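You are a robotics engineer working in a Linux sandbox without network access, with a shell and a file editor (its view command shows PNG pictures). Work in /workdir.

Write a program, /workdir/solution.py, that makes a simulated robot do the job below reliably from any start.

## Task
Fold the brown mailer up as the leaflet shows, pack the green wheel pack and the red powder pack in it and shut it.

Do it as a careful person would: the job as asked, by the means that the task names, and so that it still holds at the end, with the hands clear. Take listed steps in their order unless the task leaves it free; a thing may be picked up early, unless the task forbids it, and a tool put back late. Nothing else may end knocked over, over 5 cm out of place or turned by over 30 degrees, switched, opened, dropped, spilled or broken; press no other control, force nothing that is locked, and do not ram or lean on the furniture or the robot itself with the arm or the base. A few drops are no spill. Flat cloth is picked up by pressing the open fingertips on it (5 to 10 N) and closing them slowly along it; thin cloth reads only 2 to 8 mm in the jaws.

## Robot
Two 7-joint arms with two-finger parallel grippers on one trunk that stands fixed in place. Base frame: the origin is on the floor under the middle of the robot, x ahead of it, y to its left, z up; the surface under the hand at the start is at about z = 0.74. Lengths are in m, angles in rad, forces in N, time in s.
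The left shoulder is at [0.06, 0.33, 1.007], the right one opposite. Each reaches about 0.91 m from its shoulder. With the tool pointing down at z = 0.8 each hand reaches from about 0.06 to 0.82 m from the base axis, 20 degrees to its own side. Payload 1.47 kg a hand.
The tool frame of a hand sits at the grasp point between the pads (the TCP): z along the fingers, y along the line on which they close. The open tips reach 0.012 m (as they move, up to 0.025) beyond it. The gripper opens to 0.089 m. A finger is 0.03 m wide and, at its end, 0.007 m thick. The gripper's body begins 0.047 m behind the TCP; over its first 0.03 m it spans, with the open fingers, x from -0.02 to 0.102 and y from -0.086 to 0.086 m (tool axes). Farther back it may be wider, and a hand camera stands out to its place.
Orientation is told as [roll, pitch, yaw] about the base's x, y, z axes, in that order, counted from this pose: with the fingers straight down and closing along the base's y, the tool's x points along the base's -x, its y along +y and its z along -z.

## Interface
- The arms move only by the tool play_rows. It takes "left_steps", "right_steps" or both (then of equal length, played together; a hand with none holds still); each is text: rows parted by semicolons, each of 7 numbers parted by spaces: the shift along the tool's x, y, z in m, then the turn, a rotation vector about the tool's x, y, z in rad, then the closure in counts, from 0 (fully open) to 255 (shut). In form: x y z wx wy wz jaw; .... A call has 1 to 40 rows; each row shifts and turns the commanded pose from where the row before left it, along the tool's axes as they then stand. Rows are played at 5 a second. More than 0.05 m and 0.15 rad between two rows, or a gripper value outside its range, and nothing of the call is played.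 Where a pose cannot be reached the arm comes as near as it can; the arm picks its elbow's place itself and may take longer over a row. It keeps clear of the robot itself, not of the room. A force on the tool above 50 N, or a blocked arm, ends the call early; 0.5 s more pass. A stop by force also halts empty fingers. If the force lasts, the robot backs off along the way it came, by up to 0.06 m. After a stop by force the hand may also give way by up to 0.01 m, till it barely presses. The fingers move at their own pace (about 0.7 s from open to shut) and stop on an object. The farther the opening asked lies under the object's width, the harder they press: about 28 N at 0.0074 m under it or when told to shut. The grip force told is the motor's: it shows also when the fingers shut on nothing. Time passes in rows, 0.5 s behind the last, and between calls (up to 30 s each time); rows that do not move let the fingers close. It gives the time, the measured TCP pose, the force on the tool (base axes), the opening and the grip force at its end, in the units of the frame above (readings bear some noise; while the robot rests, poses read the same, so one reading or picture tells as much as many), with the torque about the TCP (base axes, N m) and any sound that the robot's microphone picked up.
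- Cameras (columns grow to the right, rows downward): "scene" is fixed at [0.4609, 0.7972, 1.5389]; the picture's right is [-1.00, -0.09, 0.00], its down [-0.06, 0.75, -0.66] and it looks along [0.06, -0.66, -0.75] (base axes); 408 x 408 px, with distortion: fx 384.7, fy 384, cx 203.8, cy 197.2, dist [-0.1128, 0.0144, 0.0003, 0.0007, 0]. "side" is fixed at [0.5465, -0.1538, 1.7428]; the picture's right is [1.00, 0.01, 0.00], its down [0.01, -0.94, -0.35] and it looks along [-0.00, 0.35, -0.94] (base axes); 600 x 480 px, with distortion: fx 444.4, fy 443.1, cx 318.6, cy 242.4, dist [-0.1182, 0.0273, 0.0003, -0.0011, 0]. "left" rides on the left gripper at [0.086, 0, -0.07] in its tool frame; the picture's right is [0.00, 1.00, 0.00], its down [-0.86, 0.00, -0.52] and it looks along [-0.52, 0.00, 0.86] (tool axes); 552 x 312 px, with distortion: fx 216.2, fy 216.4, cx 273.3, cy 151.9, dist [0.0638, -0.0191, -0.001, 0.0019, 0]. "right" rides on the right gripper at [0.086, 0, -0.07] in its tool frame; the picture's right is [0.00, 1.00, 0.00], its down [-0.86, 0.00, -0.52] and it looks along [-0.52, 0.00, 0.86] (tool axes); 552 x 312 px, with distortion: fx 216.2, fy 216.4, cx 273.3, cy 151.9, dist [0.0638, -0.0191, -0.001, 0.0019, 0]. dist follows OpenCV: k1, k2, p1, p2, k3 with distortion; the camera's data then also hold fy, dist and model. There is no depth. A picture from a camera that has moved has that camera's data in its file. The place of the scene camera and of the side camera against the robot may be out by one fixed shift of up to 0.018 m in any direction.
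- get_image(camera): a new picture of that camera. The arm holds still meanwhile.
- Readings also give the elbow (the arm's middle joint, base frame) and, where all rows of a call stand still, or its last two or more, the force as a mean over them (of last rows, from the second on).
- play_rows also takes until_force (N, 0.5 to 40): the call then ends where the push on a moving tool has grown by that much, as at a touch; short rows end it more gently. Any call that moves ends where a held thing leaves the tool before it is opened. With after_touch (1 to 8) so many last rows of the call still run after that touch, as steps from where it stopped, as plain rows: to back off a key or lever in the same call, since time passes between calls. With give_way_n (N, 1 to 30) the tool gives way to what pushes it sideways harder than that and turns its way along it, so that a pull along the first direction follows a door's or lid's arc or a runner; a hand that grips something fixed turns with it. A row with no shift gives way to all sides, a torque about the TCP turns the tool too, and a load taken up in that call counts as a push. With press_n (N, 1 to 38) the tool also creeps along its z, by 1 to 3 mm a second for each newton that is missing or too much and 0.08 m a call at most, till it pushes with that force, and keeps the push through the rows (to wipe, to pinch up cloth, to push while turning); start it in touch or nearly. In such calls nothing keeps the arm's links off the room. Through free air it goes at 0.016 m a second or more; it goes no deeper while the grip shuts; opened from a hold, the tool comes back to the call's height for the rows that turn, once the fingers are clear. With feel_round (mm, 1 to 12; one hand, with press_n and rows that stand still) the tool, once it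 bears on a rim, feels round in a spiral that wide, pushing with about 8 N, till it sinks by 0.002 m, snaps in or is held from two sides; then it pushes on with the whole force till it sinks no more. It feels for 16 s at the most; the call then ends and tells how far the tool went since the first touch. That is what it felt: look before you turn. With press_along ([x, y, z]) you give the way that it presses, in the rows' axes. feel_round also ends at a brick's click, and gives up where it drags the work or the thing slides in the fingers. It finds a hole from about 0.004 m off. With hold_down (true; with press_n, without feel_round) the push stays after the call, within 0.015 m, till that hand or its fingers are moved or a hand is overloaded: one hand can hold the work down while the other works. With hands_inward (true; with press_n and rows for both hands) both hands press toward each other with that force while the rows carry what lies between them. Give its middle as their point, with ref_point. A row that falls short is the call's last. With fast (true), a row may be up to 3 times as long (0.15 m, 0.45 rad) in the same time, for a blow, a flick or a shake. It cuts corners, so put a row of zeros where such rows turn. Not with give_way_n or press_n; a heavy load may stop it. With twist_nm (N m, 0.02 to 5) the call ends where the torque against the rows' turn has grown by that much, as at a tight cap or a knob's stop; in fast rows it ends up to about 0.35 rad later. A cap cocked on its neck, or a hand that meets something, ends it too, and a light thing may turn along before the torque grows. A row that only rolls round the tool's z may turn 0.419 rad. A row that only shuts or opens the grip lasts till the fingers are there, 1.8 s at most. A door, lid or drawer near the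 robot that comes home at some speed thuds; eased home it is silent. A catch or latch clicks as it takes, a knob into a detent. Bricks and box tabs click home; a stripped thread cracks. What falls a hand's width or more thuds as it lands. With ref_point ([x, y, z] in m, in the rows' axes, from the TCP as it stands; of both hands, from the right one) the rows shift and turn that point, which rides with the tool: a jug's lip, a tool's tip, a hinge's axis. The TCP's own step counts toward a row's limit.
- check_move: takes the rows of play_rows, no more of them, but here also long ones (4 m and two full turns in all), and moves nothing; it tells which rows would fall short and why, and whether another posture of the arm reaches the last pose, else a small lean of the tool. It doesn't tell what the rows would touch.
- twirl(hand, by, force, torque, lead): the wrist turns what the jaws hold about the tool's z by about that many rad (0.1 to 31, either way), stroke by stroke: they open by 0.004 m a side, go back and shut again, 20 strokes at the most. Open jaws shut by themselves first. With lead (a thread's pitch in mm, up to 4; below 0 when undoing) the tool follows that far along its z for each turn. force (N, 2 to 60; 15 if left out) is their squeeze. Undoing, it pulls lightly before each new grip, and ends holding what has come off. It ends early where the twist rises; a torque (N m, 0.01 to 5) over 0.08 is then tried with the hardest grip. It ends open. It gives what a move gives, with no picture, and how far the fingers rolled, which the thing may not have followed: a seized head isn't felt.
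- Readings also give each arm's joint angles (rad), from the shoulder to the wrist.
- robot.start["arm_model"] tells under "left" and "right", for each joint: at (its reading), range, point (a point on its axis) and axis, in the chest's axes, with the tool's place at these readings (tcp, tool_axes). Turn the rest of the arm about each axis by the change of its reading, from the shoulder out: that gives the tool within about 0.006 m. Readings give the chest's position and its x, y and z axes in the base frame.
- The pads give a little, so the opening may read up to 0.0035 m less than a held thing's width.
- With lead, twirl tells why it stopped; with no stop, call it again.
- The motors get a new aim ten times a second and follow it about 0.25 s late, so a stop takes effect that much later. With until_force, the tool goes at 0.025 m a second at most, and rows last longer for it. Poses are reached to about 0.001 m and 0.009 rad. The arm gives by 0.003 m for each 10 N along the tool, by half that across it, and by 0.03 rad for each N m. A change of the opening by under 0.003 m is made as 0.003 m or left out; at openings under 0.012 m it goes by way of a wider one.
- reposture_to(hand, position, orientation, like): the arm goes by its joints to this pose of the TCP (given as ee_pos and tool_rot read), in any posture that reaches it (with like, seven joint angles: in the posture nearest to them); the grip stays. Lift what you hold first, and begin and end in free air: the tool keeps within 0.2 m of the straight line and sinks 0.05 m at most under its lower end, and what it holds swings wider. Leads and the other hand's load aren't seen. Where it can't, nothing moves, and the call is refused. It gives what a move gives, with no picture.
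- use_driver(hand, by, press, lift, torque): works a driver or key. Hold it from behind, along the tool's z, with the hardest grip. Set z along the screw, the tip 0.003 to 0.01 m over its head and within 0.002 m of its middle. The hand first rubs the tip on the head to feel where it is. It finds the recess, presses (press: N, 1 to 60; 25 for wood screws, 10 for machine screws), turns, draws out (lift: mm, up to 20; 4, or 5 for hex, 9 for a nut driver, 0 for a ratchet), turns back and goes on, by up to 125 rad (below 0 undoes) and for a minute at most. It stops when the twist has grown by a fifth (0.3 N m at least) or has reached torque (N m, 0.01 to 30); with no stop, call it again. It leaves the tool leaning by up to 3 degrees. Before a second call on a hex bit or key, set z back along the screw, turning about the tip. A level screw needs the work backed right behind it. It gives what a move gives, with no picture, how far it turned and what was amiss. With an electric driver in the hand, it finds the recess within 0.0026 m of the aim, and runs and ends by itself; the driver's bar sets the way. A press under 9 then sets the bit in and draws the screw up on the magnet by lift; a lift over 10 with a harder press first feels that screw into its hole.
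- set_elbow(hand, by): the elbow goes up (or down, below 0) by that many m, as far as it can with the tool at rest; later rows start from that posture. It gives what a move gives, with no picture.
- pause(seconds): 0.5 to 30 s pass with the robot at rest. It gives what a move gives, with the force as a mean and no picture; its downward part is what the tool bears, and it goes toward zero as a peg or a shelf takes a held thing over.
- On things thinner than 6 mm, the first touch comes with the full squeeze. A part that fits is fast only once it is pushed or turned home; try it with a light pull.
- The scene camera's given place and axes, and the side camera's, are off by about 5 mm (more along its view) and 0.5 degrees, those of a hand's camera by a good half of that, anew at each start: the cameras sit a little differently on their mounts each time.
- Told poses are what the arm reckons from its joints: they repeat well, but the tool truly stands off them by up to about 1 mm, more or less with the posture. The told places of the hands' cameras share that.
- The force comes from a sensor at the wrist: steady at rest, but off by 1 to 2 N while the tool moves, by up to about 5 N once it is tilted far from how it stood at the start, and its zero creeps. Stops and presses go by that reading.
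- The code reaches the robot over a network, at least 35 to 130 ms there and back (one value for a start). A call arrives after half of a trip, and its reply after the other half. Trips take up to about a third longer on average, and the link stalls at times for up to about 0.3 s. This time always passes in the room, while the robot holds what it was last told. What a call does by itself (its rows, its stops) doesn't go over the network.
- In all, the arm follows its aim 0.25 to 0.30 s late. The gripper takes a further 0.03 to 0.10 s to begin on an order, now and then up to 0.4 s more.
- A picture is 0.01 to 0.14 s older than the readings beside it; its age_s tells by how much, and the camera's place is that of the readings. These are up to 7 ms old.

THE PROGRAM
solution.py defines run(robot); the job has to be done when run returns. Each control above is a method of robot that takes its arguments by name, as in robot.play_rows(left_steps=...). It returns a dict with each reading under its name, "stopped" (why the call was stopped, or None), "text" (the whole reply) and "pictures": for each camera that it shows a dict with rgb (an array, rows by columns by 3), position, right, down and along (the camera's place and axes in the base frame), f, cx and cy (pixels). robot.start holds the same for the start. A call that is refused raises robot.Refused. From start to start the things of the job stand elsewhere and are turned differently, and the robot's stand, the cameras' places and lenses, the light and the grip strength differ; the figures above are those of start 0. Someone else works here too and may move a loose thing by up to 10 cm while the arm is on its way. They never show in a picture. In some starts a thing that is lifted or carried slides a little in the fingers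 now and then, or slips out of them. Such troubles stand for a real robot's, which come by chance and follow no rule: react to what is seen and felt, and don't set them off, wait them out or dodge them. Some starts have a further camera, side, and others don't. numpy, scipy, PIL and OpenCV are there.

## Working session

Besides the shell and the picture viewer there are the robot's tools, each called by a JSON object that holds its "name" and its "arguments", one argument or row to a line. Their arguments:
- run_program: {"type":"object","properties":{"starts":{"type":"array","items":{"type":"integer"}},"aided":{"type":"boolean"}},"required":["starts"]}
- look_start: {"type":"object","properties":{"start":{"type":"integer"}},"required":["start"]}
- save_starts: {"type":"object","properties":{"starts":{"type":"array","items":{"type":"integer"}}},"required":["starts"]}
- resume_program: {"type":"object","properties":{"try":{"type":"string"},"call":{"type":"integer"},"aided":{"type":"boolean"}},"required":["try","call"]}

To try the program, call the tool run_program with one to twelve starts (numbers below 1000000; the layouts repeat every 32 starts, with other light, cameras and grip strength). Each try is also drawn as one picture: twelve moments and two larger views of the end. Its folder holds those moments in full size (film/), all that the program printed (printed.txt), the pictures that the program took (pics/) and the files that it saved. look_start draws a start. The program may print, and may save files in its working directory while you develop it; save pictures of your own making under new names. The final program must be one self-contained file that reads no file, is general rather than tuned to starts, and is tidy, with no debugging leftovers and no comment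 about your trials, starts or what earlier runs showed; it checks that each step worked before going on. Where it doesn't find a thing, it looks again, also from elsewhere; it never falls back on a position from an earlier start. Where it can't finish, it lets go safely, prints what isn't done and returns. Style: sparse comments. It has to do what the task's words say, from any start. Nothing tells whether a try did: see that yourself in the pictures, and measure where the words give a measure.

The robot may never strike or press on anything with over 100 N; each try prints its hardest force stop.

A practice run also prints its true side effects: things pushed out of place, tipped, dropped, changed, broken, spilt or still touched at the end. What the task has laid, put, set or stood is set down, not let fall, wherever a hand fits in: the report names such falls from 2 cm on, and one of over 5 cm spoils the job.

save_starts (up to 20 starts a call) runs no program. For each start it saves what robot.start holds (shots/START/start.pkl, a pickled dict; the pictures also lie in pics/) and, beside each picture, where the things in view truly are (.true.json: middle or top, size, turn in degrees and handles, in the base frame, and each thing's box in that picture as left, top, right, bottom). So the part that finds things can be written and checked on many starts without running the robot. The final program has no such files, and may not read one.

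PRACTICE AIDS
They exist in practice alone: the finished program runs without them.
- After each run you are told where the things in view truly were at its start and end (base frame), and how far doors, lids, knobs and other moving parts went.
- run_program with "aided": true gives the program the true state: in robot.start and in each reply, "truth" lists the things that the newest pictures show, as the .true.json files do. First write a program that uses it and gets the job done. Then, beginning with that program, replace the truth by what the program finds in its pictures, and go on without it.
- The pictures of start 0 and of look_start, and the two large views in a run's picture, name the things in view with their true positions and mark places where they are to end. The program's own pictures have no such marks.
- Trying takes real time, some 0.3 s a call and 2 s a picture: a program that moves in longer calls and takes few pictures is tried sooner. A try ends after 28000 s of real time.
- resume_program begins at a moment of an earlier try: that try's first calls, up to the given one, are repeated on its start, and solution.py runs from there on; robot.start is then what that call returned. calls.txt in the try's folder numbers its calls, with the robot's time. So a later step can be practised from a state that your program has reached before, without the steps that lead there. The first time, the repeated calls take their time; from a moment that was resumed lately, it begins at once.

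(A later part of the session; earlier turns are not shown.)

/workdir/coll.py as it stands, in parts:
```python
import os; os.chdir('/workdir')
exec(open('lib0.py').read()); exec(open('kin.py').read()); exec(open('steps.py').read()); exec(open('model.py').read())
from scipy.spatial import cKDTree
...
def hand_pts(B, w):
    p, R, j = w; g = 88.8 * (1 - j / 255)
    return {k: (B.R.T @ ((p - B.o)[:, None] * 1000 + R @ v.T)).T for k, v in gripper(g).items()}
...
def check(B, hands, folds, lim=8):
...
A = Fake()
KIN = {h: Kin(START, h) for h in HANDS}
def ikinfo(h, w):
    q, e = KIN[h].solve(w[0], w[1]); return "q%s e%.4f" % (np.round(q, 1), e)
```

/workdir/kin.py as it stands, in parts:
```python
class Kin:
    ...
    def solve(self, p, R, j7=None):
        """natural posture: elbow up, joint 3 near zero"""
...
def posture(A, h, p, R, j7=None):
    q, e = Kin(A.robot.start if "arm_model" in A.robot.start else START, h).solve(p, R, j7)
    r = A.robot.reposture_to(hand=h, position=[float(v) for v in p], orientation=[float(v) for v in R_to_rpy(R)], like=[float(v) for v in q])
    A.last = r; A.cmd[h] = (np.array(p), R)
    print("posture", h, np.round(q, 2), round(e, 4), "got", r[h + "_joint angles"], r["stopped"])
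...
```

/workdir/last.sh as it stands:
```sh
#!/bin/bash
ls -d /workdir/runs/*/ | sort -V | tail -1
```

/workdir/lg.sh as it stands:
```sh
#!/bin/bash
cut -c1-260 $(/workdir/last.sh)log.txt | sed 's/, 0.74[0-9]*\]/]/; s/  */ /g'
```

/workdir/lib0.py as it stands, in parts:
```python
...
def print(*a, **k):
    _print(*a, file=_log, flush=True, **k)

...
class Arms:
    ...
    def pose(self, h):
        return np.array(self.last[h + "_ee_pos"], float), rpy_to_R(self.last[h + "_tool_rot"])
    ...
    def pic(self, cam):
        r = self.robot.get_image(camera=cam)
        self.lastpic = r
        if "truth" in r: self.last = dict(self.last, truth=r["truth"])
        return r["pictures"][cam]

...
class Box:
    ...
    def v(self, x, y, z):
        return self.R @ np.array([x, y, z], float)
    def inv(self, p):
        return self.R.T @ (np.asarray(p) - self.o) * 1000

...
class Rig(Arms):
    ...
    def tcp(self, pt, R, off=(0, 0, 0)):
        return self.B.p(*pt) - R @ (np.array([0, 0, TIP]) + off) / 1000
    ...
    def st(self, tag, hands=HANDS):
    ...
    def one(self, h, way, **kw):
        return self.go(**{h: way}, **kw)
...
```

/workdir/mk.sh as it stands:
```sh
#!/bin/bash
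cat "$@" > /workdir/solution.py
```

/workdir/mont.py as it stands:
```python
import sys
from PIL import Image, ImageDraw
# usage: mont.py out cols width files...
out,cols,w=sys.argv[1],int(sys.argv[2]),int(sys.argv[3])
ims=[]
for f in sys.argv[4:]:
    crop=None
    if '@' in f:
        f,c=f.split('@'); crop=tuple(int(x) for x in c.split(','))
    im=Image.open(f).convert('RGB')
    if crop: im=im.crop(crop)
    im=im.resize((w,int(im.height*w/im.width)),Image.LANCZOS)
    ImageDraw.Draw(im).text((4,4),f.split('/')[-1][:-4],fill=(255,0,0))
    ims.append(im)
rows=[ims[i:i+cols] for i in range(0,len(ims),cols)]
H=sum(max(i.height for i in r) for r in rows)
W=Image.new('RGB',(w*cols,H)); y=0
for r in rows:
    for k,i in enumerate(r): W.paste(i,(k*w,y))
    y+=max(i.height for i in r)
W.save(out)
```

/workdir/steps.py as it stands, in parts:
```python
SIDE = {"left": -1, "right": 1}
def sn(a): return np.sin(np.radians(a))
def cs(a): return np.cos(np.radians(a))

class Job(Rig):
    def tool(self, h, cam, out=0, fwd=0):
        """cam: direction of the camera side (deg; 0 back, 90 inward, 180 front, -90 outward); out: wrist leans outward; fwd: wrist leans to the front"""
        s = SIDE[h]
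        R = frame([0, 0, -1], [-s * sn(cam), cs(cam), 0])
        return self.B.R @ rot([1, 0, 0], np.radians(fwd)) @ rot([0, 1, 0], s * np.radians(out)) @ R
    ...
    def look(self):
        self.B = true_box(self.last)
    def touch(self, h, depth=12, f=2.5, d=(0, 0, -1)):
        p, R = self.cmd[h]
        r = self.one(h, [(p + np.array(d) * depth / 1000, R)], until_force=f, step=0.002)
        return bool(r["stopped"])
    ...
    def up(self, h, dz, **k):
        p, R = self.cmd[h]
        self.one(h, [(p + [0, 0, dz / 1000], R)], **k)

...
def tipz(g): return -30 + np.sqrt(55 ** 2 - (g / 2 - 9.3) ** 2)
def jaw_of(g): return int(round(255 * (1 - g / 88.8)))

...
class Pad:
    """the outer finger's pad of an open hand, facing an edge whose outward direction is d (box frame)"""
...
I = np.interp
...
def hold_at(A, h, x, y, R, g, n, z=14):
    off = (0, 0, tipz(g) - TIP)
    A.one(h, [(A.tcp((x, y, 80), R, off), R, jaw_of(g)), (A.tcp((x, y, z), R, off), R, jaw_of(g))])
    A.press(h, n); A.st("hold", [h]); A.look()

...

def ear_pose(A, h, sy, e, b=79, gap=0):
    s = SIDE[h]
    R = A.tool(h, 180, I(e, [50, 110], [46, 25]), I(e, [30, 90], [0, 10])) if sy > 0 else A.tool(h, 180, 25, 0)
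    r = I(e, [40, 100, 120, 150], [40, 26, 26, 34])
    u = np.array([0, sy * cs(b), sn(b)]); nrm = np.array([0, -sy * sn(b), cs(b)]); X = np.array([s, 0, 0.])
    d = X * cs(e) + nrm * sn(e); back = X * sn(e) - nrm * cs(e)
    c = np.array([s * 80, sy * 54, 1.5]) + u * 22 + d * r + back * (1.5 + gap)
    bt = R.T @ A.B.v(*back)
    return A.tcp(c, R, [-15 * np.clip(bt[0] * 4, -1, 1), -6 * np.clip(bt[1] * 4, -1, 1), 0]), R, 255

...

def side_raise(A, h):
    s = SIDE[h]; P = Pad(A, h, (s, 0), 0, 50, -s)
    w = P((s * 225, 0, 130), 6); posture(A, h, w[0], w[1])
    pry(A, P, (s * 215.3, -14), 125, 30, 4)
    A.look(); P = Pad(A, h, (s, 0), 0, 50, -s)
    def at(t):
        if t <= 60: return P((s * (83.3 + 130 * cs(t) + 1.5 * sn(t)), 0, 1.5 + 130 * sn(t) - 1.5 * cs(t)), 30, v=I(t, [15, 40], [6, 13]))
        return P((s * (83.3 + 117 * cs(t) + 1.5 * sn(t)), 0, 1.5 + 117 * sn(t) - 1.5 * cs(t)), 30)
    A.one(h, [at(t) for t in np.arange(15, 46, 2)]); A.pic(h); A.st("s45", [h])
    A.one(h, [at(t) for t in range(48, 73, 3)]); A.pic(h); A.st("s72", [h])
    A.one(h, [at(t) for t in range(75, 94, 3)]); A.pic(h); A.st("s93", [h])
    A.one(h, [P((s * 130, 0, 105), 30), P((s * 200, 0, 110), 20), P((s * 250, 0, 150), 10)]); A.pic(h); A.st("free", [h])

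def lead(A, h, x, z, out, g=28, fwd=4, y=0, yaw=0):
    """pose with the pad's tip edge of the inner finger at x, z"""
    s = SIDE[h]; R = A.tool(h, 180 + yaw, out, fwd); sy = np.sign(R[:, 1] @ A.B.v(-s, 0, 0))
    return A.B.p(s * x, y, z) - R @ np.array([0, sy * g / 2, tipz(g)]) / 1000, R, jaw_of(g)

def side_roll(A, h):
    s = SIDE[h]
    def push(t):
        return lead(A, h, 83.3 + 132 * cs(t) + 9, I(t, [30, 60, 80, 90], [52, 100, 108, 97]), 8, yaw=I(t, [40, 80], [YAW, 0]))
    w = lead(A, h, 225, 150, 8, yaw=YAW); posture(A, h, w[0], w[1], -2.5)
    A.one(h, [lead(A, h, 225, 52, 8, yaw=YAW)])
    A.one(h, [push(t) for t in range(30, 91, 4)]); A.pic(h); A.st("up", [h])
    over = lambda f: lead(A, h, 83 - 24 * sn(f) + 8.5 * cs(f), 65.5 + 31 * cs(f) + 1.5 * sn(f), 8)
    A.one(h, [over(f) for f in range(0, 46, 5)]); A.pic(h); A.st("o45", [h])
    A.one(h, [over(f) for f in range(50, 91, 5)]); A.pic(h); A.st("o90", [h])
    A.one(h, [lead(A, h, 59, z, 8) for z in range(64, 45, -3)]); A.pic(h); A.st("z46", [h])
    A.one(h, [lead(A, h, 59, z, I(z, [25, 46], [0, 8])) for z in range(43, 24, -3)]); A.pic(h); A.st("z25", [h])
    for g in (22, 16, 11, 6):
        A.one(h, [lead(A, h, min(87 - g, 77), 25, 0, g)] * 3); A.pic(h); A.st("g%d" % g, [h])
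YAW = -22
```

```bash
cd /workdir && python3 - <<'E'
import re
s=open('steps.py').read()
i=s.index('def ear_pose'); j=s.index('def side_raise')
new='''def ear_pose(A, h, sy, e, b=80, gap=0):
    s = SIDE[h]
    R = A.tool(h, -90, I(e, [30, 100], [35, 18]), I(e, [10, 55], [0, 18])) if sy > 0 else A.tool(h, -90, 18, I(e, [60, 120], [0, -6]))
    r = I(e, [0, 60, 100, 140], [34, 34, 36, 38]); k = I(e, [30, 100], [26, 17]) if sy > 0 else I(e, [30, 100], [22, 17])
    u = np.array([0, sy * cs(b), sn(b)]); nrm = np.array([0, -sy * sn(b), cs(b)]); X = np.array([s, 0, 0.])
    d = X * cs(e) + nrm * sn(e); back = X * sn(e) - nrm * cs(e)
    c = np.array([s * 80, sy * 54, 1.5]) + u * k + d * r + back * (1.5 + gap)
    bt = R.T @ A.B.v(*back)
    return A.tcp(c, R, [-15, -6 * np.clip(bt[1] * 4, -1, 1), 0]), R, 255

def ears(A, h, top=144, dwell=10):
    s = SIDE[h]
    for sy in (1, -1):
        p, R, _ = ear_pose(A, h, sy, 0, gap=14)
        out = A.B.v(s * .06, 0, .06)
        if sy > 0: posture(A, h, p + out + [0, 0, .03], R)
        A.one(h, [(p + out, R, 255), (p, R, 255)])
        A.one(h, [ear_pose(A, h, sy, e) for e in range(0, 91, 6)]); A.st("e90", [h])
        A.one(h, [ear_pose(A, h, sy, e) for e in range(96, top + 1, 6)]); A.st("e%d" % top, [h]); A.pic(h)
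        A.last = A.robot.pause(seconds=dwell)
        A.one(h, [ear_pose(A, h, sy, e) for e in range(top - 10, 65, -12)])
        p, R, _ = A.cmd[h] + (0,)
        A.one(h, [(p + A.B.v(s * .05, 0, .06), R)]); A.pic(h); A.st("free", [h])

'''
open('steps.py','w').write(s[:i]+new+s[j:])
E
cat > t3.py <<'E'
exec(open('/workdir/coll.py').read())
hold=A.w("left",-35*-1,0,3,A.tool("left",-90,5))
for sy in (1,-1):
  for e in (0,20,40,60,80,100,120,144):
    for b in ((80,86) if e in (40,60,80) else (80,)):
      f={"front":80,"back":b,("ear_back",1):e if sy>0 else 85,("ear_front",1):0 if sy>0 else e}
      w=ear_pose(A,"right",sy,e)
      P=hand_pts(A.B,w); zmin=min(P["tip+1"][:,2].min(),P["tip-1"][:,2].min())
      print(sy,e,b,"z%.0f"%zmin,[c for c in check(A.B,[w,hold],f) if 'floor' not in c],ikinfo("right",w) if b==80 else "")
E
python3 t3.py
```

```text
1 0 80 z10 ['0tip-1-ear_backR 3', '0tip+1-ear_backR -1', '0link+1-ear_backR 7'] q[ 0.2  0.5 -0.   2.1  1.   0.7  1. ] e0.0000
1 20 80 z12 ['0tip-1-ear_backR 5', '0tip+1-ear_backR -1', '0link+1-ear_backR 7'] q[ 0.2  0.4 -0.   2.2  1.1  0.7  0.8] e0.0000
1 40 80 z14 ['0tip-1-ear_backR 4', '0tip+1-ear_backR -1'] q[0.3 0.3 0.  2.3 1.3 0.5 0.6] e0.0000
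1 40 86 z14 ['0tip-1-ear_backR 6', '0tip+1-ear_backR 2'] 
1 60 80 z15 ['0tip-1-ear_backR 3', '0tip+1-ear_backR -0'] q[0.4 0.3 0.  2.3 1.5 0.3 0.5] e0.0000
1 60 86 z15 ['0tip-1-ear_backR 4', '0tip+1-ear_backR 1'] 
1 80 80 z15 ['0tip-1-ear_backR 1', '0tip+1-ear_backR -0'] q[0.5 0.3 0.  2.3 1.4 0.2 0.7] e0.0000
1 80 86 z15 ['0tip-1-ear_backR 1', '0tip+1-ear_backR 0'] 
1 100 80 z13 ['0tip-1-ear_backR -0', '0tip+1-ear_backR 1'] q[0.6 0.3 0.  2.4 1.2 0.1 0.9] e0.0000
1 120 80 z11 ['0tip-1-ear_backR -0', '0tip+1-ear_backR 3'] q[0.6 0.3 0.  2.4 1.2 0.1 1. ] e0.0000
1 144 80 z10 ['0tip-1-ear_backR -0', '0tip+1-ear_backR 4', 'body|body 8'] q[0.6 0.4 0.1 2.3 1.1 0.1 1. ] e0.0000
-1 0 80 z14 ['0tip-1-ear_frontR -1', '0link-1-ear_frontR 5', '0tip+1-ear_frontR 2', '0link+1-ear_frontR 8'] q[0.4 0.1 0.  2.6 0.7 0.4 1.4] e0.0000
-1 20 80 z16 ['0tip-1-ear_frontR -1', '0link-1-ear_frontR 4', '0tip+1-ear_frontR 4'] q[0.4 0.1 0.  2.5 0.7 0.4 1.4] e0.0000
-1 40 80 z17 ['0tip-1-ear_frontR -1', '0link-1-ear_frontR 6', '0tip+1-ear_frontR 5'] q[0.4 0.2 0.  2.5 0.7 0.5 1.4] e0.0000
-1 40 86 z17 ['0tip-1-ear_frontR -1', '0link-1-ear_frontR 6', '0tip+1-ear_frontR 5'] 
-1 60 80 z17 ['0tip-1-ear_frontR -0', '0tip+1-ear_frontR 3'] q[0.4 0.2 0.  2.4 0.7 0.5 1.4] e0.0000
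-1 60 86 z17 ['0tip-1-ear_frontR -0', '0tip+1-ear_frontR 3'] 
-1 80 80 z16 ['0tip-1-ear_frontR -0', '0tip+1-ear_frontR 1'] q[0.4 0.2 0.  2.4 0.6 0.5 1.5] e0.0000
-1 80 86 z16 ['0tip-1-ear_frontR -0', '0tip+1-ear_frontR 1'] 
-1 100 80 z14 ['0tip-1-ear_frontR 1', '0tip+1-ear_frontR -0'] q[0.4 0.3 0.  2.3 0.6 0.6 1.5] e0.0000
-1 120 80 z13 ['0tip-1-ear_frontR 3', '0tip+1-ear_frontR -0'] q[0.4 0.3 0.  2.3 0.6 0.6 1.5] e0.0000
-1 144 80 z12 ['0tip-1-ear_frontR 5', '0tip+1-ear_frontR -0', '0link+1-ear_frontR 7', 'body|body 9'] q[0.5 0.3 0.  2.3 0.6 0.6 1.6] e0.0000
```

```bash
cd /workdir && sed -i 's/I(e, \[10, 55\], \[0, 18\])/I(e, [10, 55], [0, 15])/' steps.py && cat > exp/e18.py <<'E'
def run(robot):
    A = Job(robot); A.look()
    ears(A, "right"); A.look()
    p = A.cmd["right"]
    A.one("right", [A.w("right", 150, 0, 130, A.tool("right", -90, 10))])
    A.up("left", 100)
    A.one("left", [A.w("left", 150, 0, 130, A.tool("left", -90, 10))]); A.pic("left"); A.st("swap")
    hold_at(A, "right", 35, 0, A.tool("right", -90, 6), 0, 20)
    ears(A, "left")
E
./mk.sh lib0.py kin.py steps.py exp/e18.py
```

```text
(no output)
```

{"name": "resume_program", "arguments": {
  "try": "033_start4",
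  "call": 44,
  "aided": true
}}

```text
start 4: the program ran to its end; ended at 246 s after 41 calls; force stops 0; side effects: ml box is still touched; picture: runs/035_start4/film.png
truly, at the start (base frame, m): brown mailer middle [0.547, 0.012, 0.741], turned -104.0 degrees; green wheel pack middle [0.6, 0.312, 0.75], turned -20.0 degrees; brown mailer inside top [0.551, 0.011, 0.743], turned -104.0 degrees; red powder pack middle [0.57, -0.27, 0.749], turned 171.0 degrees; brown mailer left front ear middle [0.492, 0.133, 0.741], turned to -0.0 degrees (shut 90.0, open 0.0); brown mailer left inner wall middle [0.593, 0.19, 0.741], turned to 0.0 degrees (shut 90.0, open 0.0); brown mailer left wall top middle [0.584, 0.157, 0.741], turned to 0.0 degrees (shut 90.0, open 0.0); brown mailer left outer wall middle [0.576, 0.123, 0.741], turned to -0.0 degrees (shut 90.0, open 0.0); brown mailer front wall middle [0.465, 0.033, 0.741], turned to 0.0 degrees (shut 90.0, open 0.0); brown mailer left back ear middle [0.655, 0.092, 0.741], turned to 0.0 degrees (shut 90.0, open 0.0); brown mailer right front ear middle [0.44, -0.068, 0.741], turned to -0.0 degrees (shut 90.0, open 0.0); brown mailer right inner wall middle [0.502, -0.166, 0.741], turned to 0.0 degrees (shut 90.0, open 0.0); brown mailer right wall top middle [0.51, -0.133, 0.741], turned to 0.0 degrees (shut 90.0, open 0.0); brown mailer right outer wall middle [0.519, -0.099, 0.741], turned to -0.0 degrees (shut 90.0, open 0.0); brown mailer back wall middle [0.63, -0.009, 0.741], turned to -0.0 degrees (shut 90.0, open 0.0); brown mailer left lid wing middle [0.735, 0.062, 0.741], turned to 0.0 degrees (shut 90.0, open 0.0)
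truly, at the end (base frame, m): brown mailer middle [0.505, -0.003, 0.741], turned -85.0 degrees; green wheel pack middle [0.6, 0.312, 0.75], turned -20.0 degrees; brown mailer inside top [0.509, -0.003, 0.743], turned -85.0 degrees; red powder pack middle [0.57, -0.27, 0.749], turned 171.0 degrees; brown mailer right front ear middle [0.475, -0.086, 0.776], turned to 91.2 degrees (shut 90.0, open 0.0); brown mailer right back ear middle [0.552, -0.085, 0.776], turned to 76.7 degrees (shut 90.0, open 0.0); brown mailer front wall middle [0.445, -0.009, 0.772], turned to 77.5 degrees (shut 90.0, open 0.0); brown mailer back wall middle [0.567, 0.002, 0.772], turned to 75.6 degrees (shut 90.0, open 0.0); brown mailer right outer wall middle [0.516, -0.118, 0.742], turned to 0.1 degrees (shut 90.0, open 0.0); brown mailer left front ear middle [0.461, 0.075, 0.776], turned to 86.5 degrees (shut 90.0, open 0.0); brown mailer left wall top middle [0.492, 0.146, 0.742], turned to -0.5 degrees (shut 90.0, open 0.0); brown mailer left inner wall middle [0.489, 0.18, 0.742], turned to 0.4 degrees (shut 90.0, open 0.0); brown mailer left outer wall middle [0.495, 0.111, 0.742], turned to 0.1 degrees (shut 90.0, open 0.0); brown mailer lid middle [0.587, 0.004, 0.853], turned to 0.3 degrees (shut 90.0, open 0.0); brown mailer left back ear middle [0.536, 0.082, 0.777], turned to 83.7 degrees (shut 90.0, open 0.0); brown mailer right lid wing middle [0.594, -0.091, 0.854], turned to 6.3 degrees (shut 90.0, open 0.0)
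truly, parts that move: brown mailer left front ear turns from 90 (shut) to 0 (open) degrees: -0 at the start, -2.9 to 146.4 on the way, 86.5 at the end; brown mailer left inner wall turns from 90 (shut) to 0 (open) degrees: 0 at the start, 0 to 0.6 on the way, 0.4 at the end; brown mailer left wall top turns from 90 (shut) to 0 (open) degrees: 0 at the start, -0.5 to 0 on the way, -0.5 at the end; brown mailer left outer wall turns from 90 (shut) to 0 (open) degrees: -0 at the start, -0 to 0.5 on the way, 0.1 at the end; brown mailer front wall turns from 90 (shut) to 0 (open) degrees: 0 at the start, -0.1 to 136 on the way, 77.5 at the end; brown mailer left back ear turns from 90 (shut) to 0 (open) degrees: 0 at the start, -2.9 to 141.3 on the way, 83.7 at the end; brown mailer right front ear turns from 90 (shut) to 0 (open) degrees: -0 at the start, -2.9 to 153.9 on the way, 91.2 at the end; brown mailer right inner wall turns from 90 (shut) to 0 (open) degrees: 0 at the start, 0 to 0 on the way, -0 at the end
```

```bash
cd /workdir && ./lg.sh | cut -c1-230
```

```text
posture right [0.02 0.35 0.01 1.96 0.76 0.98 1.09] 0.0 got [-0.002, 0.354, 0.03, 1.962, 0.749, 0.974, 1.1] None
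e90 t=153 r[96. 23.3 20.3] F[0.4 0.3 0.2] oF[-5.8 -1.6 19.7] | M[0.502, -0.003] y-85.0 t0 F=81 B=86 lfe=-1 rfe=-1 lbe=-1 rbe=86 rw=6
e144 t=156 r[64.2 29.7 15.9] F[ 0.6 -0.6 0.6] oF[-5.3 -1.4 19.7] | M[0.502, -0.003] y-85.0 t0 F=81 B=78 lfe=-1 rfe=-1 lbe=-1 rbe=130 rw=6
free t=170 r[155.5 32.1 82.5] F[-0.5 0.1 0.1] oF[-4.4 -0.4 18.9] | M[0.502, -0.004] y-85.0 t0 F=81 B=72 lfe=-1 rfe=-1 lbe=-1 rbe=77 rw=6
e90 t=176 r[ 96.7 -22. 20.6] F[ 2.3 -0.8 0.4] oF[-4.7 -1.2 21.2] | M[0.502, -0.004] y-85.0 t0 F=92 B=72 lfe=-1 rfe=88 lbe=-1 rbe=77
e144 t=178 r[ 64.2 -27.9 17.7] F[0.8 0.9 1. ] oF[-4.7 -1.2 20.9] | M[0.502, -0.004] y-85.0 t0 F=72 B=72 lfe=-1 rfe=154 lbe=-1 rbe=77
free t=192 r[155.1 -31.4 81.8] F[-0.5 0.1 0.4] oF[-3.3 -0.4 18.5] | M[0.502, -0.004] y-85.0 t0 F=72 B=72 lfe=-1 rfe=91 lbe=-1 rbe=77
swap t=196 l[-151.1 -1.2 122.4] F[-0. -0.3 -0.4] ERR4.7 r[150.4 0.1 130.1] F[ 0.5 -0.1 0.1] | M[0.502, -0.004] y-85.0 t0 lfe=-1 rfe=91 lbe=-1 rbe=77 rw=6
hold t=202 r[34.4 2. 4.1] F[ 3.7 -7.2 20. ] oF[-0. -0.1 -0.3] | M[0.503, -0.003] y-85.0 t0 F=72 B=72 lfe=-1 rfe=91 lbe=-1 rbe=77 rw=6
posture left [0.04 0.28 0.01 2.08 0.82 0.88 1.13] 0.0 got [0.059, 0.276, -0.019, 2.082, 0.826, 0.89, 1.126] None
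e90 t=208 l[-95.5 23.3 20.2] F[-1.6 0.2 -0.4] oF[ 3.3 -6. 19.5] | M[0.504, -0.003] y-85.0 t0 F=72 B=86 lfe=-1 rfe=91 lbe=90 rbe=77
e144 t=211 l[-64.6 28.4 15.6] F[-0.9 -0.5 0. ] oF[ 3.1 -5.7 19.5] | M[0.504, -0.003] y-85.0 t0 F=72 B=80 lfe=-1 rfe=91 lbe=141 rbe=77
free t=224 l[-154.2 31.4 82. ] F[-0.5 -0.2 -0.8] oF[ 3.8 -5.5 20.2] | M[0.504, -0.003] y-85.0 t0 F=72 B=76 rfe=91 lbe=84 rbe=77
e90 t=230 l[-96.3 -21.9 20.8] F[-1.1 -0.3 -0.5] oF[ 3. -4.2 20.1] | M[0.505, -0.003] y-85.0 t0 F=88 B=76 lfe=89 rfe=91 lbe=84 rbe=77
e144 t=233 l[-64. -28.6 17.7] F[-0.9 0.5 -0.3] oF[ 3.3 -3.9 19.6] | M[0.505, -0.003] y-85.0 t0 F=78 B=76 lfe=146 rfe=91 lbe=84 rbe=77
free t=246 l[-155. -31.2 81.4] F[-0.3 0. -0.5] oF[ 2.7 -3.4 19.5] | M[0.505, -0.003] y-85.0 t0 F=78 B=76 lfe=86 rfe=91 lbe=84 rbe=77
```

```bash
cd /workdir && python3 - <<'E'
s=open('steps.py').read()
i=s.index('def side_roll')
new='''def side_roll(A, h):
    s = SIDE[h]; G = 40
    def push(t):
        return lead(A, h, 83.3 + 132 * cs(t) + 9, I(t, [30, 60, 80, 90], [52, 100, 108, 100]), 8, G, yaw=I(t, [40, 80], [YAW, 0]))
    w = lead(A, h, 225, 150, 8, G, yaw=YAW); posture(A, h, w[0], w[1], -2.5)
    A.one(h, [lead(A, h, 225, 52, 8, G, yaw=YAW)])
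    A.one(h, [push(t) for t in range(30, 91, 4)]); A.pic(h); A.st("up", [h])
    over = lambda f: lead(A, h, 83 - 32 * sn(f) + 8.5 * cs(f), 66 + 34 * cs(f) + 1.5 * sn(f), 8, G)
    A.one(h, [over(f) for f in range(0, 46, 5)]); A.pic(h); A.st("o45", [h])
    A.one(h, [over(f) for f in range(50, 91, 5)]); A.pic(h); A.st("o90", [h])
    A.one(h, [lead(A, h, 50, z, 8, G) for z in range(64, 51, -3)]); A.pic(h); A.st("z52", [h])
    A.one(h, [lead(A, h, 50, z, 8, G) for z in range(49, 39, -3)]); A.pic(h); A.st("z40", [h])
    for g, z in ((32, 31), (24, 25), (17, 22), (12, 20), (7, 20)):
        A.one(h, [lead(A, h, min(87 - g, 77), z, I(g, [20, 40], [0, 8]), g)] * 3, step=.004); A.pic(h); A.st("g%d" % g, [h])
'''
open('steps.py','w').write(s[:i]+new)
E
cat > t3.py <<'E'
exec(open('/workdir/coll.py').read())
for hx,hl in ((35,6),(42,12)):
  hold=A.w("right",hx,0,3,A.tool("right",-90,hl))
  for x,z,o,g,ro,rt,ri in ((92,100,8,40,90,0,0),(66,90,8,40,95,20,20),(51,67,8,40,95,45,45),(50,40,8,40,90,70,70),(63,25,2,24,90,85,80),(77,20,0,7,90,90,90)):
    f={"front":78,"back":76,("ear_back",1):80,("ear_front",1):90,("ear_back",-1):90,("ear_front",-1):90,("outer",-1):ro,("top",-1):rt,("inner",-1):ri}
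    print(hx,x,z,[c for c in check(A.B,[lead(A,"left",x,z,o,g),hold],f) if 'floor' not in c])
E
python3 t3.py
cat > exp/e19.py <<'E'
YAW = -22
def run(robot):
    A = Job(robot); A.look(); h = "left"
    A.one(h, [A.w(h, 190, -20, 130, A.cmd[h][1])])
    side_raise(A, h); A.look()
    side_roll(A, h)
    A.one(h, [lead(A, h, 67, 20, 0, 26), lead(A, h, 67, 20, 0, 26), lead(A, h, 67, 110, 0, 26)]); A.pic(h); A.st("end")
E
./mk.sh lib0.py kin.py steps.py exp/e19.py; tail -2 runs/035_start4/calls.txt
```

```text
35 92 100 ['0tip-1-innerL 0', '0link-1-innerL 1']
35 66 90 ['0tip-1-innerL 2']
35 51 67 ['0tip-1-innerL -1', 'link-1|body 3', 'body|body 16']
35 50 40 ['0tip-1-innerL 1', '0tip+1-outerL 5', 'link-1|body 8', 'body|body 12']
35 63 25 ['0tip-1-innerL 1', '0tip+1-ear_frontL 5', '0tip+1-ear_backL 5', '0tip+1-outerL 2', '0tip+1-topL 5', '0link+1-outerL 4', '0link+1-topL 4', 'link-1|body 11', 'body|body 6']
35 77 20 ['0tip-1-ear_frontL 1', '0tip-1-ear_backL 1', '0tip-1-outerL 5', '0tip-1-topL 6', '0tip-1-innerL -1', '0link-1-ear_frontL 3', '0link-1-ear_backL 7', '0link-1-outerL 5', '0link-1-topL 0', '0link-1-innerL -1', '0tip+1-ear_frontL 2', '0tip+1-ear_backL 2', '0tip+1-outerL -1', '0tip+1-topL 6', '0tip+1-innerL 6', '0link+1-ear_frontL 4', '0link+1-ear_backL 8', '0link+1-outerL -1', '0link+1-topL 1', '0link+1-innerL 6', 'link-1|body 14', 'body|body 8']
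42 92 100 ['0tip-1-innerL 0', '0link-1-innerL 1', '1link+1-ear_frontR 6', '1body-ear_frontR 7']
42 66 90 ['0tip-1-innerL 2', '1link+1-ear_frontR 6', '1body-ear_frontR 7']
42 51 67 ['0tip-1-innerL -1', '1link+1-ear_frontR 6', '1body-ear_frontR 7']
42 50 40 ['0tip-1-innerL 1', '0tip+1-outerL 5', '1link+1-ear_frontR 6', '1body-ear_frontR 7']
42 63 25 ['0tip-1-innerL 1', '0tip+1-ear_frontL 5', '0tip+1-ear_backL 5', '0tip+1-outerL 2', '0tip+1-topL 5', '0link+1-outerL 4', '0link+1-topL 4', '1link+1-ear_frontR 6', '1body-ear_frontR 7']
42 77 20 ['0tip-1-ear_frontL 1', '0tip-1-ear_backL 1', '0tip-1-outerL 5', '0tip-1-topL 6', '0tip-1-innerL -1', '0link-1-ear_frontL 3', '0link-1-ear_backL 7', '0link-1-outerL 5', '0link-1-topL 0', '0link-1-innerL -1', '0tip+1-ear_frontL 2', '0tip+1-ear_backL 2', '0tip+1-outerL -1', '0tip+1-topL 6', '0tip+1-innerL 6', '0link+1-ear_frontL 4', '0link+1-ear_backL 8', '0link+1-outerL -1', '0link+1-topL 1', '0link+1-innerL 6', '1link+1-ear_frontR 6', '1body-ear_frontR 7']
84 246.2 s play_rows
85 246.3 s get_image
```

```bash
cd /workdir && sed -i 's/^    side_raise(A, h); A.look()/    A.up("right", 20); R = A.tool("right", -90, 12); A.one("right", [A.w("right", 42, 0, 12, R)]); A.press("right", 18); A.st("hold"); A.look()\n    side_raise(A, h); A.look()/' exp/e19.py && ./mk.sh lib0.py kin.py steps.py exp/e19.py
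```

```text
(no output)
```

{"name": "resume_program", "arguments": {
  "try": "035_start4",
  "call": 85,
  "aided": true
}}

```text
start 4: the program ran to its end; ended at 304 s after 43 calls; force stops 1, the hardest at 50 N; side effects: ml box is still touched; ml box left side is still touched; ml box left inner is still touched; picture: runs/036_start4/film.png
truly, at the start (base frame, m): brown mailer middle [0.547, 0.012, 0.741], turned -104.0 degrees; green wheel pack middle [0.6, 0.312, 0.75], turned -20.0 degrees; brown mailer inside top [0.551, 0.011, 0.743], turned -104.0 degrees; red powder pack middle [0.57, -0.27, 0.749], turned 171.0 degrees; brown mailer left front ear middle [0.492, 0.133, 0.741], turned to -0.0 degrees (shut 90.0, open 0.0); brown mailer left inner wall middle [0.593, 0.19, 0.741], turned to 0.0 degrees (shut 90.0, open 0.0); brown mailer left wall top middle [0.584, 0.157, 0.741], turned to 0.0 degrees (shut 90.0, open 0.0); brown mailer left outer wall middle [0.576, 0.123, 0.741], turned to -0.0 degrees (shut 90.0, open 0.0); brown mailer front wall middle [0.465, 0.033, 0.741], turned to 0.0 degrees (shut 90.0, open 0.0); brown mailer left back ear middle [0.655, 0.092, 0.741], turned to 0.0 degrees (shut 90.0, open 0.0); brown mailer right front ear middle [0.44, -0.068, 0.741], turned to -0.0 degrees (shut 90.0, open 0.0); brown mailer right inner wall middle [0.502, -0.166, 0.741], turned to 0.0 degrees (shut 90.0, open 0.0); brown mailer right wall top middle [0.51, -0.133, 0.741], turned to 0.0 degrees (shut 90.0, open 0.0); brown mailer right outer wall middle [0.519, -0.099, 0.741], turned to -0.0 degrees (shut 90.0, open 0.0); brown mailer back wall middle [0.63, -0.009, 0.741], turned to -0.0 degrees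 (shut 90.0, open 0.0); brown mailer left lid wing middle [0.735, 0.062, 0.741], turned to 0.0 degrees (shut 90.0, open 0.0)
truly, at the end (base frame, m): brown mailer middle [0.509, -0.001, 0.741], turned -85.0 degrees; green wheel pack middle [0.6, 0.312, 0.75], turned -20.0 degrees; brown mailer inside top [0.513, 0.0, 0.743], turned -85.0 degrees; red powder pack middle [0.57, -0.27, 0.749], turned 171.0 degrees; brown mailer left wall top middle [0.502, 0.079, 0.807], turned to 48.1 degrees (shut 90.0, open 0.0); brown mailer left inner wall middle [0.504, 0.062, 0.782], turned to 102.2 degrees (shut 90.0, open 0.0); brown mailer left outer wall middle [0.502, 0.082, 0.773], turned to 90.5 degrees (shut 90.0, open 0.0); brown mailer left front ear middle [0.465, 0.075, 0.776], turned to 93.0 degrees (shut 90.0, open 0.0); brown mailer left back ear middle [0.54, 0.081, 0.776], turned to 93.2 degrees (shut 90.0, open 0.0); brown mailer right front ear middle [0.478, -0.083, 0.776], turned to 90.9 degrees (shut 90.0, open 0.0); brown mailer right back ear middle [0.554, -0.083, 0.776], turned to 76.5 degrees (shut 90.0, open 0.0); brown mailer right outer wall middle [0.518, -0.115, 0.742], turned to 0.1 degrees (shut 90.0, open 0.0); brown mailer front wall middle [0.448, -0.006, 0.772], turned to 77.3 degrees (shut 90.0, open 0.0); brown mailer back wall middle [0.57, 0.004, 0.772], turned to 76.2 degrees (shut 90.0, open 0.0); brown mailer left lid wing middle [0.582, 0.101, 0.854], turned to 0.0 degrees (shut 90.0, open 0.0); brown mailer right wall top middle [0.521, -0.15, 0.742], turned to -0.0 degrees (shut 90.0, open 0.0)
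truly, parts that move: brown mailer left front ear turns from 90 (shut) to 0 (open) degrees: -0 at the start, -1.1 to 146.4 on the way, 93 at the end; brown mailer left inner wall turns from 90 (shut) to 0 (open) degrees: 0 at the start, 0 to 110.6 on the way, 102.2 at the end; brown mailer left wall top turns from 90 (shut) to 0 (open) degrees: 0 at the start, -0.5 to 61.8 on the way, 48.1 at the end; brown mailer left outer wall turns from 90 (shut) to 0 (open) degrees: -0 at the start, -0 to 93.7 on the way, 90.5 at the end; brown mailer front wall turns from 90 (shut) to 0 (open) degrees: 0 at the start, 0 to 92.1 on the way, 77.3 at the end; brown mailer left back ear turns from 90 (shut) to 0 (open) degrees: 0 at the start, -2.9 to 141.3 on the way, 93.2 at the end; brown mailer right front ear turns from 90 (shut) to 0 (open) degrees: -0 at the start, -1.1 to 153.9 on the way, 90.9 at the end; brown mailer right inner wall turns from 90 (shut) to 0 (open) degrees: 0 at the start, 0 to 0 on the way, -0 at the end
```

```bash
cd /workdir && ./lg.sh | cut -c1-230 | sed 's/M\[.*t0 //'; ls $(./last.sh)pics/*.png | tr '\n' ' ' | sed 's#runs/[^/]*/pics/##g'
```

```text
hold t=252 l[-190.7 -19.4 130.3] F[-0.1 0.2 -0.6] r[42.3 -1.3 5.7] F[ 2.6 -5.4 17. ] | F=78 B=75 lfe=86 rfe=91 lbe=84 rbe=77 rw=6
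posture left [ 0.26 -0. -0. 2.27 0.13 0.84 0.26] 0.0 got [0.215, -0.002, 0.04, 2.272, 0.134, 0.841, 0.255] None
table 0.6 t=258 l[-196.9 1.2 1.7] F[-0.1 0.1 0.1] w49.5 oF[ 2.6 -5.4 17. ] | F=78 B=75 lfe=86 rfe=91 lbe=84 rbe=77 rw=6
edge [-214.5 -13.6 0.6] t=259 l[-190.9 2.7 1.6] F[-3.5 -0.2 -0.3] w50.3 oF[ 2.7 -5.2 16.8] | F=78 B=75 lfe=86 rfe=91 lbe=84 rbe=77 rw=6
over t=263 l[-188.4 -0.6 23.5] F[-4.3 1.3 -0.2] w50.7 oF[ 2.1 -4.8 18.1] | F=78 B=75 lfe=86 rfe=91 lbe=84 rbe=77 lo=4 lt=4 li=4 rw=6
pried t=266 l[-183.1 -1. 38.5] F[-2.3 -0.2 -0.8] w50.3 oF[ 2. -4.4 17.6] | F=78 B=75 lfe=86 rfe=91 lbe=84 rbe=77 lo=9 lt=7 li=6 rw=6
s45 t=270 l[-147.6 -0.1 92.9] F[-1.4 -0.6 -1.2] w49.9 oF[ 1.8 -4.2 17.6] | F=77 B=75 lfe=86 rfe=91 lbe=84 rbe=77 lo=35 lt=10 li=10
s72 t=272 l[-98.8 0.6 124. ] F[-1.2 0.4 -1.3] w49.9 oF[ 2. -4.2 18.1] | F=77 B=75 lfe=86 rfe=91 lbe=84 rbe=77 lo=65 lt=8 li=7
s93 t=275 l[-56.6 0.4 130.8] F[-1.3 -0.1 -0.4] w49.9 oF[ 1.9 -3.5 17.2] | F=77 B=75 lfe=89 rfe=91 rbe=77 lo=87 lt=7 li=6
free t=277 l[-226. -0.6 152.4] F[-0.2 -0.4 -0.4] w49.5 oF[ 1.9 -3.2 17.1] | F=77 B=75 lfe=86 rfe=91 lbe=84 rbe=77 li=1 rw=6
posture left [ 0.16 -0.13 -0. 2.39 0.17 0.79 -2.63] 0.0 got [0.066, -0.133, 0.089, 2.388, 0.183, 0.796, -2.646] None
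up t=286 l[-112. 0.5 97.4] F[-0.9 -0.3 0.2] w39.8 oF[ 1.8 -3.2 16.9] | F=77 B=75 lfe=90 rfe=91 lbe=90 rbe=77 lo=90 lt=5 li=4
o45 t=288 l[-85.7 0.7 89.6] F[-1.6 0.3 2.5] ERR1.7 w39.8 oF[ 1.9 -3.2 16.8] | F=77 B=75 lfe=107 rfe=91 lbe=104 rbe=77 lo=94 lt=22 li=13
o90 t=291 l[-70.5 0.9 66.3] F[-0.8 0.2 3.4] ERR2.0 w40.2 oF[ 1.9 -2.8 17.2] | F=77 B=75 lfe=106 rfe=91 lbe=105 rbe=77 lo=94 lt=62 li=24
z52 t=292 l[-68.1 0.9 52.2] F[0.3 0.4 5. ] ERR3.6 w41.3 oF[ 2.4 -4.2 18.8] | F=77 B=75 lfe=106 rfe=91 lbe=105 rbe=77 lo=94 lt=61 li=55
z40 t=294 l[-66.3 1.5 40.9] F[1.6 0.5 5.7] ERR5.3 w42.9 oF[ 2.4 -4.3 19. ] | F=77 B=75 lfe=96 rfe=91 lbe=97 rbe=77 lo=91 lt=55 li=84
g32 t=296 l[-69.1 1.6 38.4] F[-2.2 -3. 14.4] ERR8.6 w40.2 oF[ 2.2 -3.9 18.6] | F=77 B=75 lfe=92 rfe=91 lbe=92 rbe=77 lo=90 lt=50 li=102
g24 t=298 l[-70.5 1.7 37.4] F[ 0.3 -3.6 18.7] ERR12.9 w38.6 oF[ 2.1 -3.6 18.5] | F=77 B=75 lfe=89 rfe=91 lbe=89 rbe=77 lo=89 lt=49 li=107
g17 t=299 l[-70.5 1.8 35.8] F[ 4.3 -3.5 18.7] ERR15.2 w39.4 oF[ 2. -3.5 18.6] | F=77 B=75 lfe=89 rfe=91 lbe=89 rbe=77 lo=89 lt=48 li=109
g12 t=300 l[-70.6 2. 34.4] F[ 9. -2.3 18.9] ERR17.1 w39.8 oF[ 2. -3.5 18.5] | F=77 B=76 lfe=89 rfe=91 lbe=89 rbe=77 lo=89 lt=48 li=110
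g7 t=302 l[-70.7 2.1 34.2] F[ 7.9 -1.7 18.7] ERR16.8 w39.8 oF[ 1.9 -3.5 18.3] | F=77 B=76 lfe=89 rfe=91 lbe=89 rbe=77 lo=89 lt=48 li=111
 >> ['stopped in row 4 (right hand): the force on the tool passed its limit at 50 N (the readings are from after the stop); the commanded pose is now the measured one']
end t=304 l[-73.8 1.1 40.2] F[-0.2 -1.2 4.2] w26.9 r[40.8 -2.1 6.9] F[ 0.3 -0.1 0.4] ERR3.8 | F=77 B=76 lfe=94 rfe=91 lbe=94 rbe=76 lo=91 lt=48 li=102
/workdir/115_left.png /workdir/129_left.png /workdir/132_left.png /workdir/134_left.png /workdir/136_left.png /workdir/140_left.png /workdir/143_left.png /workdir/145_left.png /workdir/147_left.png /workdir/149_left.png /workdir/151_left.png /workdir/153_left.png /workdir/155_left.png /workdir/157_left.png /workdir/159_left.png /workdir/162_left.png 
```

```bash
cd /workdir && cat last.sh; python3 mont.py v/m.png 3 552 runs/036_start4/pics/{140,143,145,147,149,151,155,159,162}_left.png
```

```text
#!/bin/bash
ls -d /workdir/runs/*/ | sort -V | tail -1
```

View /workdir/v/m.png

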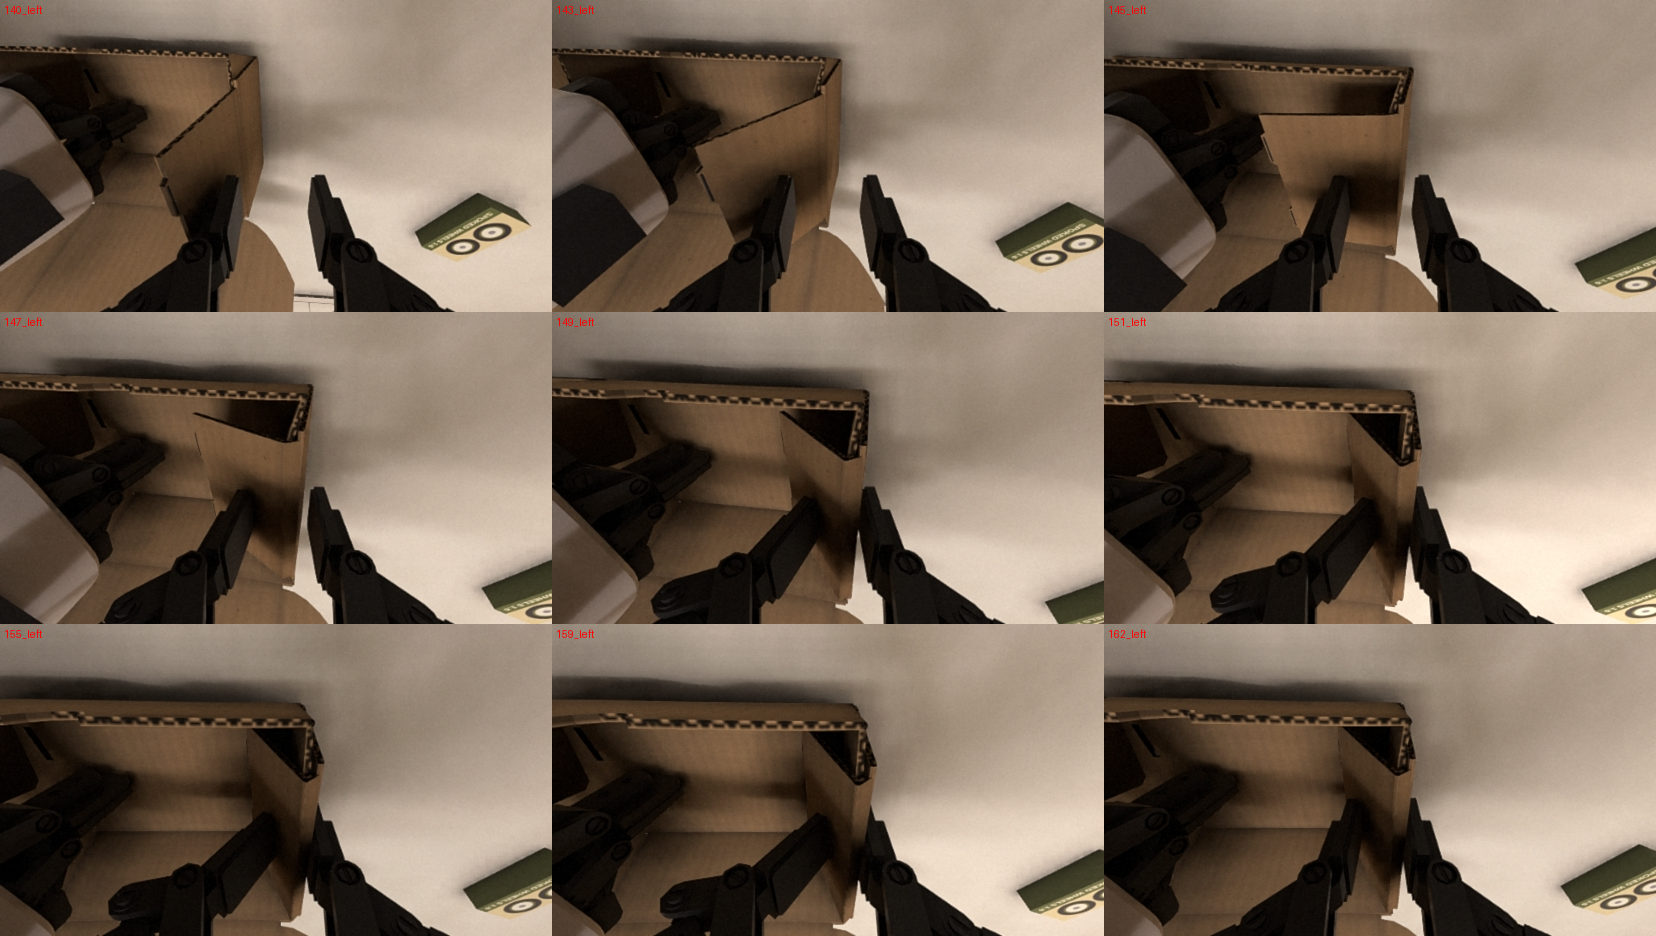

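```bash
cd /workdir
python3 - <<'E'
s=open('steps.py').read()
i=s.index('def lead(')
new='''def lead(A, h, x, z, out, g=28, fwd=7, y=-6, yaw=0):
    """pose with the pad's tip edge of the inner finger at x, z"""
    s = SIDE[h]; R = A.tool(h, 180 + yaw, out, fwd); sy = np.sign(R[:, 1] @ A.B.v(-s, 0, 0))
    return A.B.p(s * x, y, z) - R @ np.array([0, sy * g / 2, tipz(g)]) / 1000, R, jaw_of(g)

def roll_pose(A, h, f):
    d = I(f, [0, 60, 90, 180], [40, 46, 48, 38])
    x = 83.3 - 6.7 * sn(f / 2) - d * sn(f) + 1.5 * cs(f); z = 64.5 + 6.7 * cs(f / 2) + d * cs(f) + 1.5 * sn(f)
    x += I(f, [80, 100], [6, 0]); z += I(f, [0, 60, 120, 180], [0, 2, 2, 0])
    return lead(A, h, x, z, I(f, [110, 175], [9, 0]), I(f, [90, 170], [4, 0]) + 86 - x if f >= 90 else 56)

def side_roll(A, h):
    G = 56
    def push(t):
        return lead(A, h, 83.3 + 132 * cs(t) + 9, I(t, [30, 60, 80, 90], [56, 104, 114, 111]), 8, G, yaw=I(t, [40, 80], [YAW, 0]))
    w = lead(A, h, 225, 150, 8, G, yaw=YAW); posture(A, h, w[0], w[1], -2.5)
    A.one(h, [lead(A, h, 225, 56, 8, G, yaw=YAW)])
    A.one(h, [push(t) for t in range(30, 91, 4)]); A.pic(h); A.st("up", [h])
    for a, b in ((0, 45), (45, 90), (90, 120), (120, 150), (150, 170), (170, 180)):
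        A.one(h, [roll_pose(A, h, f) for f in range(a + 5, b + 1, 5)]); A.pic(h); A.st("f%d" % b, [h])
    A.one(h, [lead(A, h, 78, 26, 0, 4)] * 3); A.pic(h); A.st("squeeze", [h])

def span(A, h, x, z, g, y=0):
    R = A.tool(h, -90)
    return A.B.p(SIDE[h] * x, y, z) - R[:, 2] * tipz(g) / 1000, R, jaw_of(g)

def hold_ears(A, h):
    A.one(h, [span(A, h, 83, 110, 76), span(A, h, 83, 72, 76)]); A.pic(h)
    assert A.touch(h, 14, 3); z = A.B.inv(A.pose(h)[0])[2] - tipz(76); A.st("ears %.1f" % z, [h])
    for gs in ((72, 68, 64, 60), (56, 52, 48, 44)):
        A.one(h, [span(A, h, 83, z - I(g, [44, 76], [7.5, 2]), g) for g in gs for _ in range(2)]); A.pic(h); A.st("g%d" % gs[-1], [h])
    A.one(h, [A.cmd[h]] * 7, press_n=16, hold_down=True); A.pic(h); A.st("held", [h])
'''
open('steps.py','w').write(s[:i]+new)
E
cat > t3.py <<'E'
exec(open('/workdir/coll.py').read())
hold=span(A,"left",83,59,44)
base={"front":92,"back":92,("ear_back",1):90,("ear_front",1):90,("ear_back",-1):85,("ear_front",-1):85}
print(check(A.B,[hold],base))
for f in (0,45,90,120,150,180):
    F={**base,("outer",1):90,("top",1):f/2,("inner",1):f/2}; w=roll_pose(A,"right",f)
    print(f,[c for c in check(A.B,[w,hold],F) if c[0]!='1'],np.round(KIN['right'].solve(w[0],w[1],-2.5)[0],2),np.round(KIN['left'].solve(*roll_pose(A,"left",f)[:2],-2.5)[0][6],2))
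P = Pad(A, "right", (1, 0), 0, 50, -1)
for t in (66,78,93):
    w=P(((83.3 + 117 * cs(t) + 1.5 * sn(t)), 0, 1.5 + 117 * sn(t) - 1.5 * cs(t)), 30)
    print(t,[c for c in check(A.B,[w,hold],{**base,("outer",1):t}) if c[0]!='1'])
E
python3 t3.py
```

```text
['0tip-1-ear_frontL -1', '0tip+1-ear_backL -1', '0link+1-lid -1', '0link+1-tuck 4', '0link+1-wingL -1', '0body-lid -1', '0body-tuck -1', '0body-wingL -1']
0 ['0tip+1-innerR -1'] [ 0.44  0.01  0.    2.39  0.17  0.57 -2.84] -2.84
45 ['0tip+1-innerR 0'] [ 0.51  0.07  0.    2.34  0.15  0.55 -2.76] -2.76
90 ['0tip-1-outerR 4', '0tip-1-topR 4', '0tip+1-innerR 0', '0body-tuck 1'] [ 0.56  0.18  0.    2.32  0.15  0.46 -2.73] -2.72
120 ['0tip-1-ear_frontR 7', '0tip-1-ear_backR 7', '0tip-1-outerR 3', '0tip-1-topR 6', '0tip+1-innerR 0', '0body-lid 2', '0body-tuck -1', '0body-wingR 8'] [ 0.56  0.23  0.    2.33  0.12  0.41 -2.69] -2.69
150 ['0tip-1-ear_frontR 5', '0tip-1-ear_backR 5', '0tip-1-outerR 2', '0tip-1-topR 4', '0link-1-outerR 6', '0link-1-topR 6', '0tip+1-innerR -0', '0body-lid 0', '0body-tuck -1', '0body-wingR 1'] [ 0.56  0.26  0.    2.31 -0.03  0.43 -2.55] -2.55
180 ['0tip-1-ear_frontR 4', '0tip-1-ear_backR 4', '0tip-1-outerR 1', '0tip-1-topR 1', '0tip-1-innerR 8', '0link-1-ear_frontR 8', '0link-1-outerR 1', '0link-1-topR 1', '0link-1-innerR 8', '0tip+1-ear_frontR 3', '0tip+1-ear_backR 3', '0tip+1-outerR 7', '0tip+1-topR 0', '0tip+1-innerR -0', '0link+1-ear_frontR 7', '0link+1-outerR 7', '0link+1-topR 0', '0link+1-innerR 0', '0body-lid -0', '0body-tuck -1', '0body-wingR 0'] [ 0.56  0.27 -0.    2.3  -0.14  0.47 -2.46] -2.46
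66 ['0tip+1-innerR 0']
78 ['0tip+1-innerR 0']
93 ['0tip+1-innerR 0']
```

```bash
cd /workdir && sed -i 's/fwd=7, y=-6, yaw=0/fwd=7, y=-12, yaw=0/' steps.py && cat > exp/e20.py <<'E'
YAW = -22
def run(robot):
    A = Job(robot); A.look(); h = "right"
    A.up(h, 110); A.one(h, [A.w(h, 190, -20, 130, A.cmd[h][1])])
    A.one("left", [A.w("left", 150, -20, 130, A.cmd["left"][1])]); A.pic("left"); A.look()
    hold_ears(A, "left"); A.look()
    side_raise(A, h); A.look()
    side_roll(A, h)
    A.one(h, [lead(A, h, 69, 26, 0, 22)] * 3); A.st("open", [h])
    A.one(h, [lead(A, h, 69, 110, 0, 22)]); A.pic(h); A.st("end")
E
./mk.sh lib0.py kin.py steps.py exp/e20.py; cat > lg.sh <<'E'
#!/bin/bash
cut -c1-250 $(/workdir/last.sh)log.txt | sed "${1:-s/M\[.*t0 //}" | grep -v '^posture'
ls $(/workdir/last.sh)pics/ 2>/dev/null | grep png | sed 's/.png//' | tr '\n' ' '
E
```

```text
(no output)
```

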